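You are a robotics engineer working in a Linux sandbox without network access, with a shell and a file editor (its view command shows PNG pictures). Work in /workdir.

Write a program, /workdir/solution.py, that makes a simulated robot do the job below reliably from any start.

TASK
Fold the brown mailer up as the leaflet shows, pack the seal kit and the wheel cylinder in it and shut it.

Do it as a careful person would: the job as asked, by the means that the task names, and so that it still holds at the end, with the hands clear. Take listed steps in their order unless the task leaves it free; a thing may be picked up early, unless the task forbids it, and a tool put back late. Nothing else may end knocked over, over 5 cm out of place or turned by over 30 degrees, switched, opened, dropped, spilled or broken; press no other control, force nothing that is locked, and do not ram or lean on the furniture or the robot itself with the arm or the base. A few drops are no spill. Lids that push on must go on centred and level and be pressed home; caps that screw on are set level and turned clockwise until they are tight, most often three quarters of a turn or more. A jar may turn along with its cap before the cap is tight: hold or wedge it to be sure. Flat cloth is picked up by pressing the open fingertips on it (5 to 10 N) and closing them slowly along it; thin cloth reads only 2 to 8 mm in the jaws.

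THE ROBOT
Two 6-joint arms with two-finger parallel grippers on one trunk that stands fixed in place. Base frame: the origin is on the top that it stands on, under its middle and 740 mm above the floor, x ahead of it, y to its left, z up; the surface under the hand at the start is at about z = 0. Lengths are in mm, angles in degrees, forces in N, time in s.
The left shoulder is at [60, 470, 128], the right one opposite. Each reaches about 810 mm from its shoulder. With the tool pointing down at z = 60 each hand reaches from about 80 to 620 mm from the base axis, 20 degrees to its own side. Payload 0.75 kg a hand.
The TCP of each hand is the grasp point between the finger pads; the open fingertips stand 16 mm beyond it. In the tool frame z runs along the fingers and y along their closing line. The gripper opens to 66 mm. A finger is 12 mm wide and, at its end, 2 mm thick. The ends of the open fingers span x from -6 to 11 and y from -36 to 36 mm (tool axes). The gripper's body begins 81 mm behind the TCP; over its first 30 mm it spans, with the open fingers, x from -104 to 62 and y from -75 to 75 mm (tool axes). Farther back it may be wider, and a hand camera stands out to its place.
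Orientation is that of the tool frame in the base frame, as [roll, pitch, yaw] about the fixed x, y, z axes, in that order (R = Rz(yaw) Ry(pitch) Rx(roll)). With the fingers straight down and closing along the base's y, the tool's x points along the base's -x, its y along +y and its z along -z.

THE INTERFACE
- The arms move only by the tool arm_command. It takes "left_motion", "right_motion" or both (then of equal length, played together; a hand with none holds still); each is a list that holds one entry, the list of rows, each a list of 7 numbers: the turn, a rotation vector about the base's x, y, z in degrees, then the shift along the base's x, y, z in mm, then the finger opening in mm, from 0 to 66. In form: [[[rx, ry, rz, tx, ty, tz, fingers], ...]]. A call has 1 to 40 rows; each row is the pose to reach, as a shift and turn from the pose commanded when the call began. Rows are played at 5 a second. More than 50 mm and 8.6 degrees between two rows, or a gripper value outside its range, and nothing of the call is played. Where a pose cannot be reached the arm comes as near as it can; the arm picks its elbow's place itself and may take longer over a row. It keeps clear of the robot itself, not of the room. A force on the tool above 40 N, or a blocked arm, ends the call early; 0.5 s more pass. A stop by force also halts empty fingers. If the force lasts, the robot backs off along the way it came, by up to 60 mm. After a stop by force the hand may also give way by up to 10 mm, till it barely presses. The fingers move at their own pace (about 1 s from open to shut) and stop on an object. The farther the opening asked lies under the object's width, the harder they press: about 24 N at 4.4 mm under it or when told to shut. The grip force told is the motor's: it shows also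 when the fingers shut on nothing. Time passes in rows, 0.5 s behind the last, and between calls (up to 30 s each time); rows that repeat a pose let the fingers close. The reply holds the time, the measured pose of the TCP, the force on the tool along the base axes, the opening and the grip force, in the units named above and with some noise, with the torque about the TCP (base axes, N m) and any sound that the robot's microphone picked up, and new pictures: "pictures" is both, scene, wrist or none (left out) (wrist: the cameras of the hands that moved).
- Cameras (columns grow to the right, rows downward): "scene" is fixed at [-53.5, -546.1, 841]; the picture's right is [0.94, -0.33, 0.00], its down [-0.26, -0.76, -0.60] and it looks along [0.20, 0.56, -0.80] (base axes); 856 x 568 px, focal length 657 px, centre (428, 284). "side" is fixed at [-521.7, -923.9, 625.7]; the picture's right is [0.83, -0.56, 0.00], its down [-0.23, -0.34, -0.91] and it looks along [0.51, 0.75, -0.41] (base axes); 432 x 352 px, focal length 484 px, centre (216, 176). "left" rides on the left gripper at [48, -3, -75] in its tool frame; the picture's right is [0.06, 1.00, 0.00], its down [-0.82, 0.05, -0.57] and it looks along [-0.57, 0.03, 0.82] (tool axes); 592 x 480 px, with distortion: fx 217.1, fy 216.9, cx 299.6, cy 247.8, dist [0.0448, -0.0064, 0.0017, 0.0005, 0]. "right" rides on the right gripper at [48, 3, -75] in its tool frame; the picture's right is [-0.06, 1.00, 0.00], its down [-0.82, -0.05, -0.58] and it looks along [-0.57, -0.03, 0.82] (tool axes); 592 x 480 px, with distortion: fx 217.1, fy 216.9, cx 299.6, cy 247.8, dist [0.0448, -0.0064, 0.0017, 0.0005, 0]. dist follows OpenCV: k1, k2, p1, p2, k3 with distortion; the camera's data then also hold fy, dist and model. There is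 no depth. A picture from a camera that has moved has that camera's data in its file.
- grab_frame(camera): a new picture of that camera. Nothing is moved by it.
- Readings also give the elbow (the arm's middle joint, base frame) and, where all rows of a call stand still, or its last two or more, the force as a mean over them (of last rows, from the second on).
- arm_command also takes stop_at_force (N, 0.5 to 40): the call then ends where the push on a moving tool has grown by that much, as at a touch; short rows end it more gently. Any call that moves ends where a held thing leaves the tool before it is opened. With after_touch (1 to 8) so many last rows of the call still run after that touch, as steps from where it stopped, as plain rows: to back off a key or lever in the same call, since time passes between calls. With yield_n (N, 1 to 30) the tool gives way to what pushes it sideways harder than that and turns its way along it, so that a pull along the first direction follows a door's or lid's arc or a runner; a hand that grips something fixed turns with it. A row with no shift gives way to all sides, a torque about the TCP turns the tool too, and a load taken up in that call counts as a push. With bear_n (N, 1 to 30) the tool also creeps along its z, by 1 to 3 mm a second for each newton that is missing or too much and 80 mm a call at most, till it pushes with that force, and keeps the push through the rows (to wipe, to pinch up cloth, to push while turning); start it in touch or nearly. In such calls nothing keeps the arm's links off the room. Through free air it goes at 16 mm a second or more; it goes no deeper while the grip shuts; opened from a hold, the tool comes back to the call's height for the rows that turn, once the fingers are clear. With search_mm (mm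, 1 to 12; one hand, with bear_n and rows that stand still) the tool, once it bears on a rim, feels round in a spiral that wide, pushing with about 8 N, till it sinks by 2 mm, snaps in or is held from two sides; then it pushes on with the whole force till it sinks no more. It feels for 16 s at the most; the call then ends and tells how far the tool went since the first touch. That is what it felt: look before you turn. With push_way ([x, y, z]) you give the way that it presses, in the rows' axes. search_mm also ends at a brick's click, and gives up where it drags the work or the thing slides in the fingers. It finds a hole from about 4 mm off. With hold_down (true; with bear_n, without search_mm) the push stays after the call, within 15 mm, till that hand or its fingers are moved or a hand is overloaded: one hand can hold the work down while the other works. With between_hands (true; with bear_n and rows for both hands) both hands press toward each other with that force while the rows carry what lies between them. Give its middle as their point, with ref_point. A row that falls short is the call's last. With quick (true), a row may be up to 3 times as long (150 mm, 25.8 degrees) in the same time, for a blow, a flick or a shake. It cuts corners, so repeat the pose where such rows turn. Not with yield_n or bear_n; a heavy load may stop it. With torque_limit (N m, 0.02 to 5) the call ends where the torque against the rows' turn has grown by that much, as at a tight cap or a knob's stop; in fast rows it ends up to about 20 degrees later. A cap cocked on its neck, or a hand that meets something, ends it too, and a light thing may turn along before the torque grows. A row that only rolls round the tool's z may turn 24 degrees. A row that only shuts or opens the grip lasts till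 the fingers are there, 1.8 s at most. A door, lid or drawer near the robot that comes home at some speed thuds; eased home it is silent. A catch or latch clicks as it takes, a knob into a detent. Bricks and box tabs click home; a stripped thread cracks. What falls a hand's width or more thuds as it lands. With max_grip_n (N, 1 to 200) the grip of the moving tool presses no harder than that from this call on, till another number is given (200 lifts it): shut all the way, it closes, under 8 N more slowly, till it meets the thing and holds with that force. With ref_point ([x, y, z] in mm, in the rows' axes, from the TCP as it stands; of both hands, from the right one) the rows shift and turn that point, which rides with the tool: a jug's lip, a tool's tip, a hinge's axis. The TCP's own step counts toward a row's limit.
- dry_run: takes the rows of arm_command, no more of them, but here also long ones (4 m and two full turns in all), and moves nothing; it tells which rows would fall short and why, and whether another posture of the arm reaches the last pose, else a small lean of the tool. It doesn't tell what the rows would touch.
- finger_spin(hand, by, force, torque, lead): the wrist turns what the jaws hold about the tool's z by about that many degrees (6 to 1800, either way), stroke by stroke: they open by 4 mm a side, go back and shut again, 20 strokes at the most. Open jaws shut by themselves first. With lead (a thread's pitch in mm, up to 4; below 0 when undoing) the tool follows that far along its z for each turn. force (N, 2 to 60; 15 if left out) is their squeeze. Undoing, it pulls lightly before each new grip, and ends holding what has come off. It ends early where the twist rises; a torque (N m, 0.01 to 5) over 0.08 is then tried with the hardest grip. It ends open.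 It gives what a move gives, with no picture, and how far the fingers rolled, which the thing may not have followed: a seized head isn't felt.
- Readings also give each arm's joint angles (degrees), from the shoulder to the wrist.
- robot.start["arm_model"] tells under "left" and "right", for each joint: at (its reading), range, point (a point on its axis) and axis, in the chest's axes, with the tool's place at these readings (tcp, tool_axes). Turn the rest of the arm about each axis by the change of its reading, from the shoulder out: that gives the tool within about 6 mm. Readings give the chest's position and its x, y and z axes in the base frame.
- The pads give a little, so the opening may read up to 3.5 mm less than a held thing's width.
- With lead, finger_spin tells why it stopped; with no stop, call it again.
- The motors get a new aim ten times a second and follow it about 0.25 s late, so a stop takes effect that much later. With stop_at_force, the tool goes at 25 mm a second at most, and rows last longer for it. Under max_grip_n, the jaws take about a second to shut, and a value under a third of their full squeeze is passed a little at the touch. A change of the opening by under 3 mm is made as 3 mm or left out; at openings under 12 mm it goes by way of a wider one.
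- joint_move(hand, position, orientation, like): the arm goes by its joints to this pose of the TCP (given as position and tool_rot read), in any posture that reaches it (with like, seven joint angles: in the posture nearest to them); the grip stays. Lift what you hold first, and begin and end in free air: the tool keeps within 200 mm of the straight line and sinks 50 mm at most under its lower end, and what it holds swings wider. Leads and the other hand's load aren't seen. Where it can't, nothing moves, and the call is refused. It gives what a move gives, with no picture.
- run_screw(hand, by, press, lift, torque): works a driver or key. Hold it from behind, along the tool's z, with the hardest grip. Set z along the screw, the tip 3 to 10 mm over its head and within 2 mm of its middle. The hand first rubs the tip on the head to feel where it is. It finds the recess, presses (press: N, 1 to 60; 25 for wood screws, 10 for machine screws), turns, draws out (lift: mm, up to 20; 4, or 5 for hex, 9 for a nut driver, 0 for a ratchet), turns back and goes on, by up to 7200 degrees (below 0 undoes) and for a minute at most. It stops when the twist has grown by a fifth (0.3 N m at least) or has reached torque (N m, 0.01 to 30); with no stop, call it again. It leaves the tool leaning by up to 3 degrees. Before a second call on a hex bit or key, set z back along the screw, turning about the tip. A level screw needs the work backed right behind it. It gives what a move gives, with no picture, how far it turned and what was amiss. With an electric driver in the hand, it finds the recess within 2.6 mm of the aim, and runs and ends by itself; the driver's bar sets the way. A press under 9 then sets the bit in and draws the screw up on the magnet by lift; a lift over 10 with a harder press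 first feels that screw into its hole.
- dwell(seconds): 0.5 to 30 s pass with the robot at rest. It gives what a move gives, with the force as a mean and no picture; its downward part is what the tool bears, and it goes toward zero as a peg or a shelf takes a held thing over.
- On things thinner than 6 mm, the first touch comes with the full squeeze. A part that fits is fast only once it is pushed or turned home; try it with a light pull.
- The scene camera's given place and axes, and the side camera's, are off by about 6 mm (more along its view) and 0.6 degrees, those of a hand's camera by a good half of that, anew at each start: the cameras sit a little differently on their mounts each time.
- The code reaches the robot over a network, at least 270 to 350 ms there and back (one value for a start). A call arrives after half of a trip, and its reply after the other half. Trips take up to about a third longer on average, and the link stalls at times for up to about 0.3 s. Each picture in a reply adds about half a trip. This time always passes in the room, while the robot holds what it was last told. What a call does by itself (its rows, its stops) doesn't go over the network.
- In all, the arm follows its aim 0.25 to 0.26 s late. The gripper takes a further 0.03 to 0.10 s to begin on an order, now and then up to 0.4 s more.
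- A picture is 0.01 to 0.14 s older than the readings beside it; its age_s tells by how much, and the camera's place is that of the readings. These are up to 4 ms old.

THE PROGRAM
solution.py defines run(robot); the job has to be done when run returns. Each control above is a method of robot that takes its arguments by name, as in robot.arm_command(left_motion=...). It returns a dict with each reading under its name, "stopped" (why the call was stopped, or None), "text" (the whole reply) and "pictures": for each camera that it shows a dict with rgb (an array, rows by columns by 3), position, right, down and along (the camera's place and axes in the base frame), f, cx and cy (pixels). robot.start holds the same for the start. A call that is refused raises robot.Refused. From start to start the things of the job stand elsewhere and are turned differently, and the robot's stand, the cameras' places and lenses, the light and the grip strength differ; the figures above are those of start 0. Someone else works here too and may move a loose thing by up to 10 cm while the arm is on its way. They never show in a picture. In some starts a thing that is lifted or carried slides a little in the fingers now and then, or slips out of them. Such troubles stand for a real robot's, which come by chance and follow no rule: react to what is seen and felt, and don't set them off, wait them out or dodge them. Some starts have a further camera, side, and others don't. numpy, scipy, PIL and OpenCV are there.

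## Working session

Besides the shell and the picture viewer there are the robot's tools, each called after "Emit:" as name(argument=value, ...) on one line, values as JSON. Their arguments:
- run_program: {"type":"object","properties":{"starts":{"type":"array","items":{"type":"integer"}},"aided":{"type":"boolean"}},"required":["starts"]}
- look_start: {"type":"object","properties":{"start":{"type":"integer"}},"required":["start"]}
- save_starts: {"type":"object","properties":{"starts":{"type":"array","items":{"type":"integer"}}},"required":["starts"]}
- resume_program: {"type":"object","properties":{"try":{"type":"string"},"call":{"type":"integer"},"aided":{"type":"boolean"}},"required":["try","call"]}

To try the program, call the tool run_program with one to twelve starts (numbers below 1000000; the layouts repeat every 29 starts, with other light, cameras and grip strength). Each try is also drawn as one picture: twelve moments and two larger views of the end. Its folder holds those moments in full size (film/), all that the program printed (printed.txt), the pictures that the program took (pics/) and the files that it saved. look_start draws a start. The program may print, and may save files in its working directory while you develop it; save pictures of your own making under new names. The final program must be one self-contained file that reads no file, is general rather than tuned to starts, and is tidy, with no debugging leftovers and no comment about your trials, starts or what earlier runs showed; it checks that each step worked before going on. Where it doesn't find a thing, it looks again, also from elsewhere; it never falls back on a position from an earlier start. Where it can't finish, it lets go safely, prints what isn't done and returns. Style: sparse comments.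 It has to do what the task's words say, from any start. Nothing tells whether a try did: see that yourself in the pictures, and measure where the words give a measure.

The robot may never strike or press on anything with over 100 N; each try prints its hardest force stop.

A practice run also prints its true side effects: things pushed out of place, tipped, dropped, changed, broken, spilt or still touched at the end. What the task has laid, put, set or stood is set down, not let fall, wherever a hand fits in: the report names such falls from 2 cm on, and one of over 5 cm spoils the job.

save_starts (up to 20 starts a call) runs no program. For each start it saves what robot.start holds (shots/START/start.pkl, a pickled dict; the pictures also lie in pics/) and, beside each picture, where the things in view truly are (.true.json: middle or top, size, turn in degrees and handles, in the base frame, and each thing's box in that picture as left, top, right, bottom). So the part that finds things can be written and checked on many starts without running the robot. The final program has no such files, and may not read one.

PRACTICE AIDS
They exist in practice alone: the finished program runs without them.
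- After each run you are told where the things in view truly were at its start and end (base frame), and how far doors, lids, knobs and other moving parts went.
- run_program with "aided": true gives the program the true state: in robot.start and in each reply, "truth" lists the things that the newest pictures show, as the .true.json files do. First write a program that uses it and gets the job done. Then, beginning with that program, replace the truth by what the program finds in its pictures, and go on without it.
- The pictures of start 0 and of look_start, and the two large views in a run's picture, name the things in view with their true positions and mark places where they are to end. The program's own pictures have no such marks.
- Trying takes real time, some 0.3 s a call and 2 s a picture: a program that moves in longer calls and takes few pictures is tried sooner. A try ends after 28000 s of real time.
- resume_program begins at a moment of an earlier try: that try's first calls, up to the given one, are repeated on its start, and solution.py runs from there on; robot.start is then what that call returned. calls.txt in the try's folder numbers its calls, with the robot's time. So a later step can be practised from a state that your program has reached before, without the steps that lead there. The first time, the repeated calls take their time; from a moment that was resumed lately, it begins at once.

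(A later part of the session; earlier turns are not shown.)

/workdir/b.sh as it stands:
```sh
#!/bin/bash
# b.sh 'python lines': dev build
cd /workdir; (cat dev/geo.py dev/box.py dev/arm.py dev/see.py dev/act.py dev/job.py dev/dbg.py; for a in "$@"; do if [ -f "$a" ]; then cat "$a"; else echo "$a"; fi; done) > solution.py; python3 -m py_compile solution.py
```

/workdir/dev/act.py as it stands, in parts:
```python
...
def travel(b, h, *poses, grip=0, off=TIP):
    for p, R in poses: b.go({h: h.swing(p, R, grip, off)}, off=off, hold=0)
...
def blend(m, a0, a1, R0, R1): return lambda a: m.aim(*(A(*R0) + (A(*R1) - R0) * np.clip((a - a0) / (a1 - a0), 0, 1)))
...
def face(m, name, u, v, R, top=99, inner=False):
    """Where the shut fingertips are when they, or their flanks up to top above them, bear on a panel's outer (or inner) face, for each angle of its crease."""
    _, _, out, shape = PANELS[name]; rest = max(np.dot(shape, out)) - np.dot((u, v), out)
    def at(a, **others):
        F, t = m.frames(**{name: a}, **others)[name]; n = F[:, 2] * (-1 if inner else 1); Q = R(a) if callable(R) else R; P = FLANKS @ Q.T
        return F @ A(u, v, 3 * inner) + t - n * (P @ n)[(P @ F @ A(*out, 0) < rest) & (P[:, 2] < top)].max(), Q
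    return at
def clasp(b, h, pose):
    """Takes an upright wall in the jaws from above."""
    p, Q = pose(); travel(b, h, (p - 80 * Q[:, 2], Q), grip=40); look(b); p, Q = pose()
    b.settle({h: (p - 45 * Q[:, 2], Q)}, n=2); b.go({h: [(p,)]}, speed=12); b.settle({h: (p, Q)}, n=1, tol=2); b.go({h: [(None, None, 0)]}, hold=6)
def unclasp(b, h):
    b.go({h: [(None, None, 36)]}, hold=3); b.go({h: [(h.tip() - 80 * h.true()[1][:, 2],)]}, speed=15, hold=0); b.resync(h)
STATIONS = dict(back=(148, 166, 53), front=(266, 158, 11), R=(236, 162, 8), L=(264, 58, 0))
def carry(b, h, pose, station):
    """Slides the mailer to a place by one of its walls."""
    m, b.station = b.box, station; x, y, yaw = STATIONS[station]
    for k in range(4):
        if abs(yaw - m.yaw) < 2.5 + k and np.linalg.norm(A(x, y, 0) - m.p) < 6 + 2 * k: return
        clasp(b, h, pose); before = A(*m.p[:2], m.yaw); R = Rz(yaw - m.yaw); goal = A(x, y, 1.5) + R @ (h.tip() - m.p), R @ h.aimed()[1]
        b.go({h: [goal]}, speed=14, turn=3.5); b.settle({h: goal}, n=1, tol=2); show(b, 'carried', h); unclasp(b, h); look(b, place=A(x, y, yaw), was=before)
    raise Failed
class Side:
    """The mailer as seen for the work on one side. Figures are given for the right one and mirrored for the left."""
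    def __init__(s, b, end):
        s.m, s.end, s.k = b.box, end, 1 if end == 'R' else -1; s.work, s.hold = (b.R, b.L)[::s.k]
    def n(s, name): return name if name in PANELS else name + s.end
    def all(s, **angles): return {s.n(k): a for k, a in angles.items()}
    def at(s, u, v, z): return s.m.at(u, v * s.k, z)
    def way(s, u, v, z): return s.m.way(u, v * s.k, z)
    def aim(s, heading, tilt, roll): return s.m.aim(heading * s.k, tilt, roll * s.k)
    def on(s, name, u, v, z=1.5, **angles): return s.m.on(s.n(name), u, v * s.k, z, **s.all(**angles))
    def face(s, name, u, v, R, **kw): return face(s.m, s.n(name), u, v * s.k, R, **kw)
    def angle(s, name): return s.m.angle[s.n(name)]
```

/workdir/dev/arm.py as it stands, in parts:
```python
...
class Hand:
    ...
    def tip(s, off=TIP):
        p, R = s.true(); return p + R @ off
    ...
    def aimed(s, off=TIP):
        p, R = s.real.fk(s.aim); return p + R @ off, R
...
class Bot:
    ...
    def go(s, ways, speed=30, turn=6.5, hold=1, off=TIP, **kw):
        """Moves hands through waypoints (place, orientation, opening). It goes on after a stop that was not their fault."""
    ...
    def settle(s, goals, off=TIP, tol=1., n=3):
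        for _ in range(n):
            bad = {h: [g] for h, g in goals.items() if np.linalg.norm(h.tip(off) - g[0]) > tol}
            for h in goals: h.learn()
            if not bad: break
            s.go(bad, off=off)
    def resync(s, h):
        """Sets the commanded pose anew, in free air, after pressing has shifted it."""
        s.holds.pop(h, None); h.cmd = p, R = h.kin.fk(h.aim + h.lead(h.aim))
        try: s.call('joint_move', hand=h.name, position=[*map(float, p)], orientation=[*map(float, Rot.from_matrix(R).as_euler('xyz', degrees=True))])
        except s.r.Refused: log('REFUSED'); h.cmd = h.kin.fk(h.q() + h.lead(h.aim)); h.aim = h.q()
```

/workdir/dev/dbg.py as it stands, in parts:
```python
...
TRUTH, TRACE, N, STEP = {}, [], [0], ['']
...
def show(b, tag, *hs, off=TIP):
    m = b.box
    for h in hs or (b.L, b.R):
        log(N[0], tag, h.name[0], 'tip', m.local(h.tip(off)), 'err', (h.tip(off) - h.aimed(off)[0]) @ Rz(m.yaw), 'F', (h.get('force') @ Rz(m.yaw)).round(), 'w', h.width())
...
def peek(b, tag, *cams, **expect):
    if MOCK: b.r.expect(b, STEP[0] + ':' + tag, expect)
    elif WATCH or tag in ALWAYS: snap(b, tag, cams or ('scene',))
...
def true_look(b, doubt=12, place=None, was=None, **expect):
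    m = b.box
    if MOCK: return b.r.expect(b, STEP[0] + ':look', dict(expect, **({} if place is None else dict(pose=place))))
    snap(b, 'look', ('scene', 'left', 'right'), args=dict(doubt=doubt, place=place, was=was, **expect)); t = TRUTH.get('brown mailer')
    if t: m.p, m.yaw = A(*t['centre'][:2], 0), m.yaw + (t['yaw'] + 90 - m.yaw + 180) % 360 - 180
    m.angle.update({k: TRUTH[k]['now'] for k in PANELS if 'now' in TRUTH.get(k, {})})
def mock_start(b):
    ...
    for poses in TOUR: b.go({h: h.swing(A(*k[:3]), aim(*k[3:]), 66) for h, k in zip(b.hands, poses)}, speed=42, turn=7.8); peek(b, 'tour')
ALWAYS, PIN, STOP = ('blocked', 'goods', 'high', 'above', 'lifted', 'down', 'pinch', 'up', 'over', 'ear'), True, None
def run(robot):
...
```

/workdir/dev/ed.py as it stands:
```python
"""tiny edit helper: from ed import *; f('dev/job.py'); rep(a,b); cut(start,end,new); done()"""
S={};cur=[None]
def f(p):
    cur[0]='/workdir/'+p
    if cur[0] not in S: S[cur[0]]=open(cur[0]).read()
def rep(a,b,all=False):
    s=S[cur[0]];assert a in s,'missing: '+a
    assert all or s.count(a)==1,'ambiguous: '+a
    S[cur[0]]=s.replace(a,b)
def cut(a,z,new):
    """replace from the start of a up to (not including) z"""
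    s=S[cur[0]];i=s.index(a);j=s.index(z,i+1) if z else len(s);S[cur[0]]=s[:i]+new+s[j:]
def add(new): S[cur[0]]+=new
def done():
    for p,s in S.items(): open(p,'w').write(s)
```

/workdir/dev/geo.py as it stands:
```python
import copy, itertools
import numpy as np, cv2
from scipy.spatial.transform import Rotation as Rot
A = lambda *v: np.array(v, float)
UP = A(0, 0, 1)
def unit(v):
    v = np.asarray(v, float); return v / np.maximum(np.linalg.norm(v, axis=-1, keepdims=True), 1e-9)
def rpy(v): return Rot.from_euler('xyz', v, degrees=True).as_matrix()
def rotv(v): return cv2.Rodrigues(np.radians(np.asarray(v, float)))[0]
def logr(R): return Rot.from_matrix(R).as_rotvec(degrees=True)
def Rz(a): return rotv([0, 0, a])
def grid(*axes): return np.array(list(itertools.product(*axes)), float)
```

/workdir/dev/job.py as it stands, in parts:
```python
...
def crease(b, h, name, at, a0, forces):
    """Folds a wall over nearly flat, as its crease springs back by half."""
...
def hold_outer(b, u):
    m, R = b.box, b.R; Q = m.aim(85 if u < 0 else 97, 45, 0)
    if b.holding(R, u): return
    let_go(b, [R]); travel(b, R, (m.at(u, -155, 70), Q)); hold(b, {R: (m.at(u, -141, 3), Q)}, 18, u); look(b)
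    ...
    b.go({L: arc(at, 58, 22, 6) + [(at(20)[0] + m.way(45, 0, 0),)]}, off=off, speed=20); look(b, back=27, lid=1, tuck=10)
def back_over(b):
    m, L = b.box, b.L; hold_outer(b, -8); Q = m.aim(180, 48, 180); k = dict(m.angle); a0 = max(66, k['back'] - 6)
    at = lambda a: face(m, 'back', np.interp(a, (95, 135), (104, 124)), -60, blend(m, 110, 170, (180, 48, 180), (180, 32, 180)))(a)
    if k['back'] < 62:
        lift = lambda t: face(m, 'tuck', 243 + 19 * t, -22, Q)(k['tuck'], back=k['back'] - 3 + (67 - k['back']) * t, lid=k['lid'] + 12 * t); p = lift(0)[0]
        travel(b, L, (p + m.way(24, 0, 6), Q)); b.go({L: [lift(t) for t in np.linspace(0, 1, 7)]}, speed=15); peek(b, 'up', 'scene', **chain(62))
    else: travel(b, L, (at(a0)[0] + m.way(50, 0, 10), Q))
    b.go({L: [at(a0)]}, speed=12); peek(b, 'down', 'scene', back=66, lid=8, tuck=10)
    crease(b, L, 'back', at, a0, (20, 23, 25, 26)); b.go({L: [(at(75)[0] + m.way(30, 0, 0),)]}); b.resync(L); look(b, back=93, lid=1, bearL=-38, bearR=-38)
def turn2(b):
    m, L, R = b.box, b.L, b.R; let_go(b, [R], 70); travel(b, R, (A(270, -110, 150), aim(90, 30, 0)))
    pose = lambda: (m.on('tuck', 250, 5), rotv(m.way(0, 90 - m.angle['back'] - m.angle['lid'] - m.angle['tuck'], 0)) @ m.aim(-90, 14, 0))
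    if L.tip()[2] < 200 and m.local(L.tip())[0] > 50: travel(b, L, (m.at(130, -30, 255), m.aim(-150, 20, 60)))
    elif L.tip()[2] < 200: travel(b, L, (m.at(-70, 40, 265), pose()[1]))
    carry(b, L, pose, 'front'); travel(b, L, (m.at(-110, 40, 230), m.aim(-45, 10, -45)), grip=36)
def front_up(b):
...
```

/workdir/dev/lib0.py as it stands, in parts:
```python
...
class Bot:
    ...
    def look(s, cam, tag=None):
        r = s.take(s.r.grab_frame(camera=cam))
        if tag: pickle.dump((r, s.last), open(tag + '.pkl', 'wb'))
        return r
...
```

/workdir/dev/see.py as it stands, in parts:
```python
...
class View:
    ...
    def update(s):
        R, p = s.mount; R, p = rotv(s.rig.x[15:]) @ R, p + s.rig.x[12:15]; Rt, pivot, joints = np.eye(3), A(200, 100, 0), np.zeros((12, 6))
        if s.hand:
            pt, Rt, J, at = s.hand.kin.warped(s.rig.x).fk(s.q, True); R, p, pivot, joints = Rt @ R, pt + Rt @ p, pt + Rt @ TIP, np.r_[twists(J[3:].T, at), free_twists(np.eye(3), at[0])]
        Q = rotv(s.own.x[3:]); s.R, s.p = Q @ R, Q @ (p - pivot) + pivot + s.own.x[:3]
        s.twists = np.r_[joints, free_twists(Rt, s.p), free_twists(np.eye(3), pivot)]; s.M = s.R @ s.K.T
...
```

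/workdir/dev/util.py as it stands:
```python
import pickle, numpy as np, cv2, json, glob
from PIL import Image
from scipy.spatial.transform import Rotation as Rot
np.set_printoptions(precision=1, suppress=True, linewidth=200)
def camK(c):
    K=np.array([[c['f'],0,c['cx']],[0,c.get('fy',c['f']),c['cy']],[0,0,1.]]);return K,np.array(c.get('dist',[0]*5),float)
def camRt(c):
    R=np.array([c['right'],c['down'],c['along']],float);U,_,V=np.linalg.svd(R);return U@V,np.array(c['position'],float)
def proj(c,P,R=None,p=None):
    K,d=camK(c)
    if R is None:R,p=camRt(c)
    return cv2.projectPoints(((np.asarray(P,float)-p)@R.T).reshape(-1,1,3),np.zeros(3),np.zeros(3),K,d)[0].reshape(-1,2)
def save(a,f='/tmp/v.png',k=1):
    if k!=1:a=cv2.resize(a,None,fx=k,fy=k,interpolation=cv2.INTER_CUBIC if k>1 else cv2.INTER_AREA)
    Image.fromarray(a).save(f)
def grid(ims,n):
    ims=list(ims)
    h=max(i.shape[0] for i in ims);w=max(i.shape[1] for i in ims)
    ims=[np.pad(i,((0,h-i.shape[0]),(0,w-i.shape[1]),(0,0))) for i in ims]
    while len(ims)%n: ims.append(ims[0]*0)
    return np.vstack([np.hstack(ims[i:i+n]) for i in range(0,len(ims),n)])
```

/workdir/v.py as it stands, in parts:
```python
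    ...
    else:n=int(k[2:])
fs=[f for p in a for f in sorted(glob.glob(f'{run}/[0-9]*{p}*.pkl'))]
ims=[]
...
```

View /tmp/v.png

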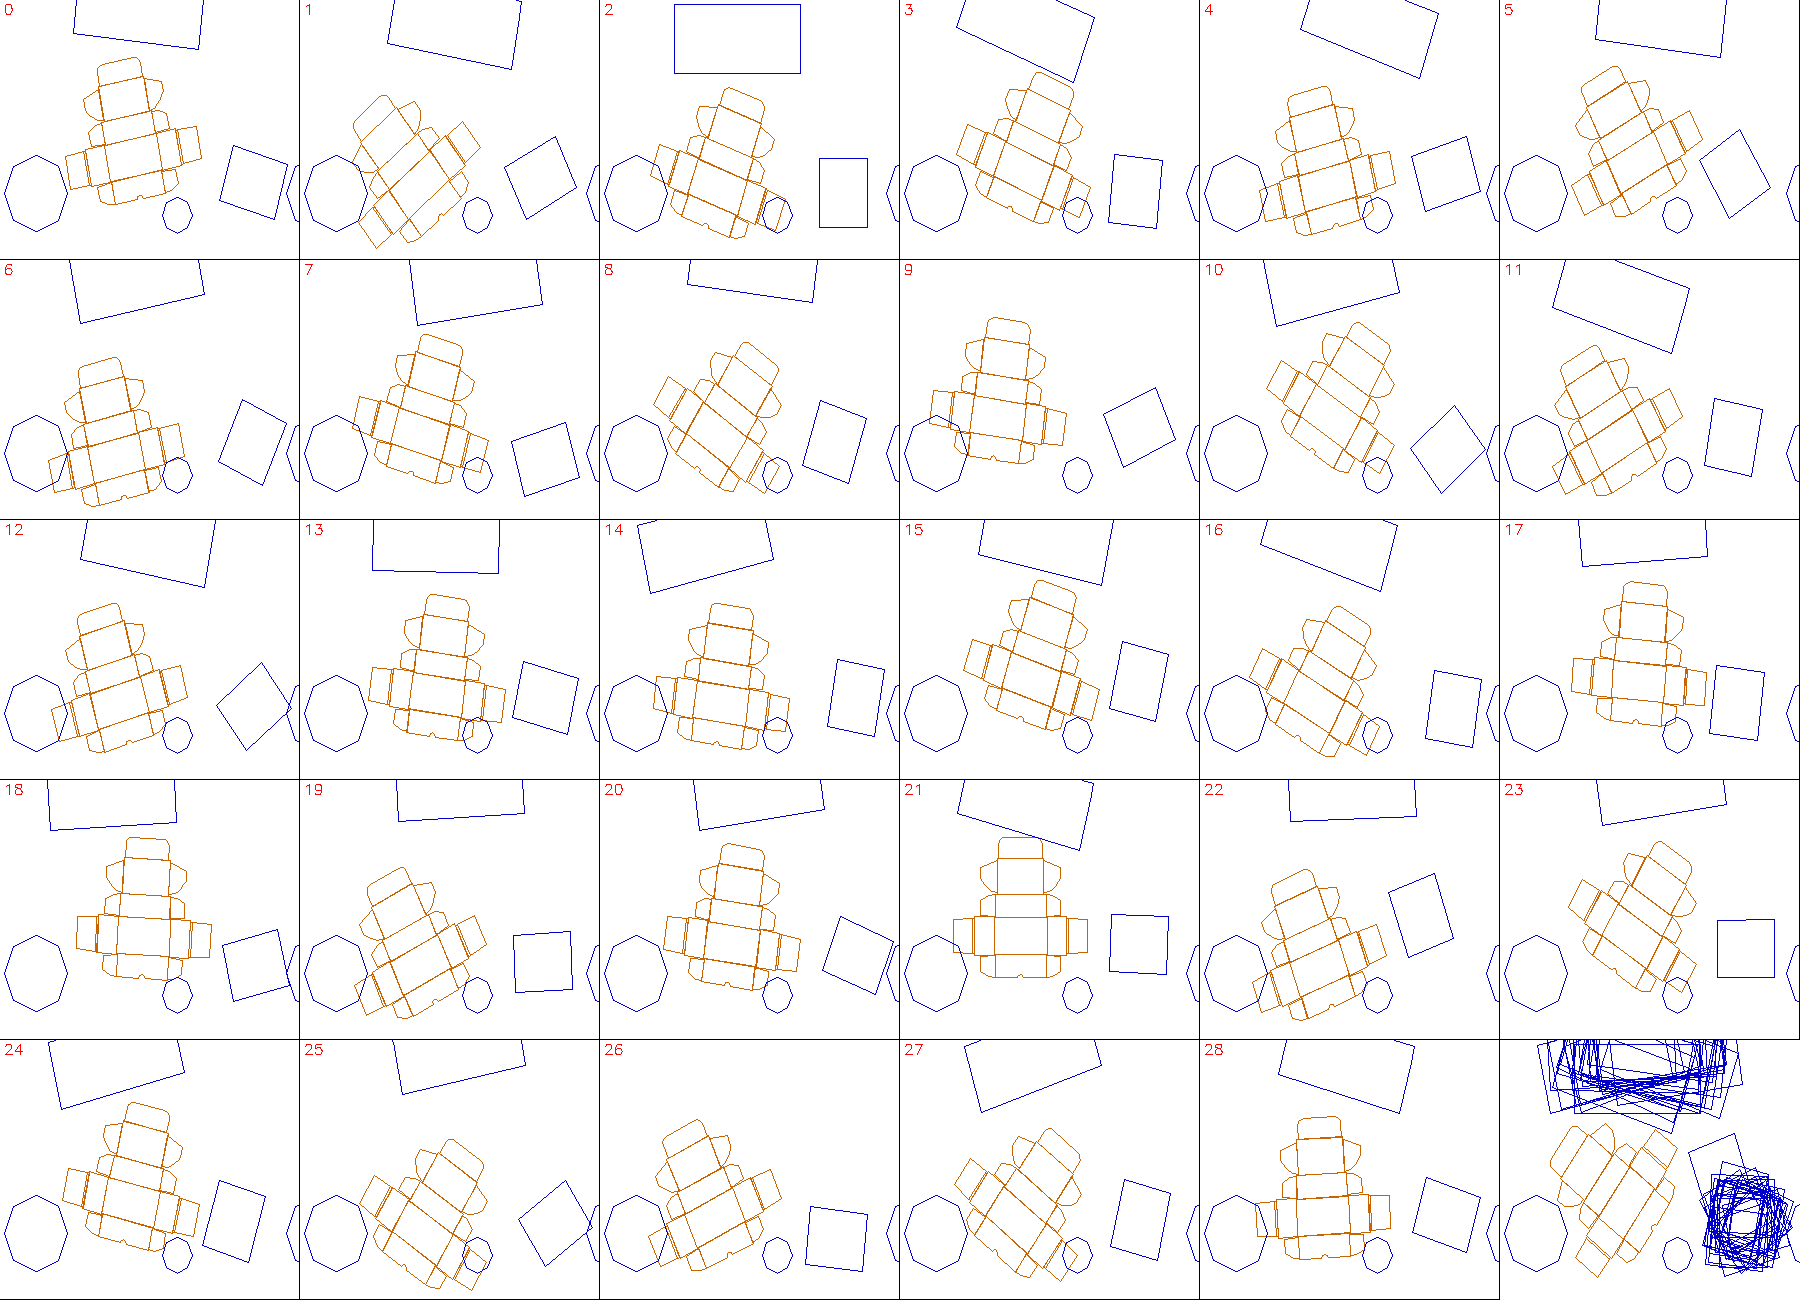

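```bash
cd /workdir; sed -i "s#{run}/\[0-9\]\*{p}\*.pkl#{run}/*{p}*.pkl#" v.py; sed -i "s#fs=\[f for p in a for f in sorted(glob.glob(f'{run}/\*{p}\*.pkl'))\]#fs=[f for p in a for f in sorted(glob.glob(f'{run}/*{p}*.pkl')) if 'state_' not in f]#" v.py; ./v.py @079_start58 w=400 n=2 121_up 123_down
```

```text
(no output)
```

View /tmp/v.png

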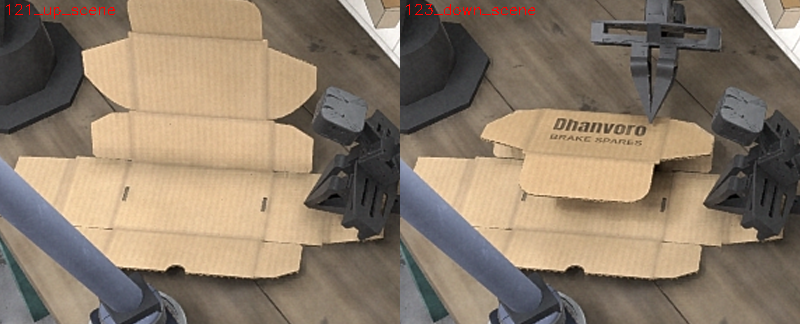

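```bash
cd /workdir/dev; python3 - <<'E'
from ed import *
f('dev/job.py')
cut("def back_over(b):", "def turn2(b):", '''def back_over(b):
    """Lifts the lid with the finger deep under the tuck flap, so that its tip need not cross a crease, then slides down to the back wall."""
    m, L = b.box, b.L; hold_outer(b, -8); k = dict(m.angle); a0 = max(67, k['back'] - 6); stance = blend(m, 110, 170, (180, 48, 180), (180, 32, 180)); Q = stance(a0)
    at = lambda a: face(m, 'lid', np.interp(a, (95, 135), (129, 124)), -60, stance(a))(0, back=a); along, up = Q @ unit([.33, 0, -1]), Q @ unit([1, 0, .33])
    def lift(t):
        now = dict(back=k['back'] + (a0 - k['back']) * t, lid=k['lid'] + 9 * t); P = np.array([m.on(n, u, -30, 0, **now) for n, u in (('lid', 199 + 4 * t), ('lid', 216), ('tuck', 274))])
        return P[0] + up * ((P - P[0]) @ up).min() - 9 * Q[:, 0], Q
    if k['back'] < 62:
        p = lift(0)[0] - 9 * up; travel(b, L, (p + 78 * along - 6 * up, Q)); b.go({L: [(p,)]}, speed=15); peek(b, 'under', 'scene')
        b.go({L: [lift(t) for t in np.linspace(0, 1, 7)]}, speed=15); peek(b, 'up', 'scene', back=a0, lid=9)
    else: travel(b, L, (at(a0)[0] + m.way(50, 0, 10), Q))
    b.go({L: [at(a0)]}, speed=12); peek(b, 'down', 'scene', back=66, lid=4, tuck=14)
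    crease(b, L, 'back', at, a0, (20, 23, 25, 26)); b.go({L: [(at(75)[0] + m.way(30, 0, 0),)]}); b.resync(L); look(b, back=93, lid=1, bearL=-38, bearR=-38)
''')
rep("carry(b, L, pose, 'front')", "carry(b, L, pose, 'front', 14)")
f('dev/act.py')
rep("front=(266, 158, 11)", "front=(270, 158, 11)")
cut("def carry(", "class Side", '''def carry(b, h, pose, station, slack=6):
    """Slides the mailer to a station by one of its walls. The wall bends before the mailer follows, so a second try aims beyond."""
    m, b.station = b.box, station; x, y, yaw = STATIONS[station]; lead = np.zeros(3)
    for k in range(5):
        miss = A(x, y, 0) - m.p
        if abs(yaw - m.yaw) < 2.5 + k and np.linalg.norm(miss) < slack + 3 * k: return
        if k == 4: raise Failed
        if k: lead += .7 * miss * min(1, 25 / np.linalg.norm(miss))
        clasp(b, h, pose); before = A(*m.p[:2], m.yaw); R = Rz(yaw - m.yaw); goal = A(x, y, 1.5) + lead + R @ (h.tip() - m.p), R @ h.aimed()[1]
        b.go({h: [goal]}, speed=14, turn=3.5); b.settle({h: goal}, n=1, tol=2); show(b, 'carried', h); unclasp(b, h); look(b, place=A(x, y, yaw), was=before)
''')
f('dev/dbg.py')
rep("    m.angle.update({k: TRUTH[k]['now']", "    m.angle.update(expect); m.angle.update({k: TRUTH[k]['now']")
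rep("'up', 'over', 'ear')", "'up', 'under')")
done()
E
cd ..; ./b.sh 'look = true_look'; OWN=1 STOP=back_over ./mock.py 6 draw 90 5 back_over:under back_over:up back_over:down | tail -14; SUM=1 STOP=turn2 ./mock.py 6
```

```text
back_up:look 
back_over:under lway:2(tip/tuck)
back_over:up 
back_over:down lbox:1(cam/tuck)
back_over:deep20 hh:23(rail/block)
back_over:deep23 
back_over:deep25 
back_over:deep26 
back_over:look hh:22(rail/block)
mock ok


left [  -3.  -59.   62.  -58.   16. -135.] [136.  40. 162.  77. 106.  66.] maxstep [ 9.  9.  8. 11. 10. 12.]
right [  45.  -15.   36.  -38.   22. -103.] [ 81.  49. 129.  50. 104.  59.] maxstep [ 5.  9. 20.  9. 12. 13.]
mock ok
flips lwp 6; flips lfix 20(rail/polefoot); back_over lway 2(tip/tuck); back_over hh 22(rail/block)
turn1 r l11:-3; back_up l l2:-4,l14:-4,l24:-2,l27:1,l10:3; back_over l l14:-13,l24:0
left [  -3.  -59.   62.  -58.   16. -135.] [136.  40. 162.  77. 106.  66.] maxstep [11.  9.  8. 11. 10. 12.]
right [  45.  -15.   36.  -38.   22. -103.] [ 81.  49. 129.  50. 104.  59.] maxstep [ 5.  9. 20.  9. 12. 13.]
```

View /tmp/v.png

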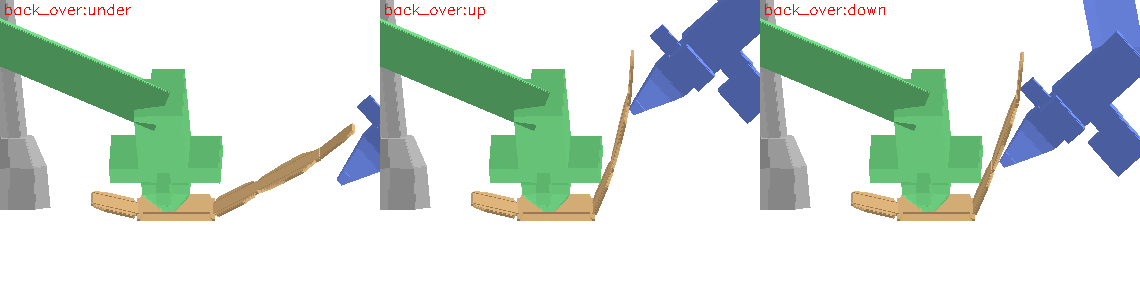

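```bash
cd /workdir; sed -i 's/(p + 78 \* along - 6 \* up, Q)/(p + 80 * along - 13 * up, Q)/' dev/job.py; ./b.sh 'look = true_look'
```

```text
(no output)
```

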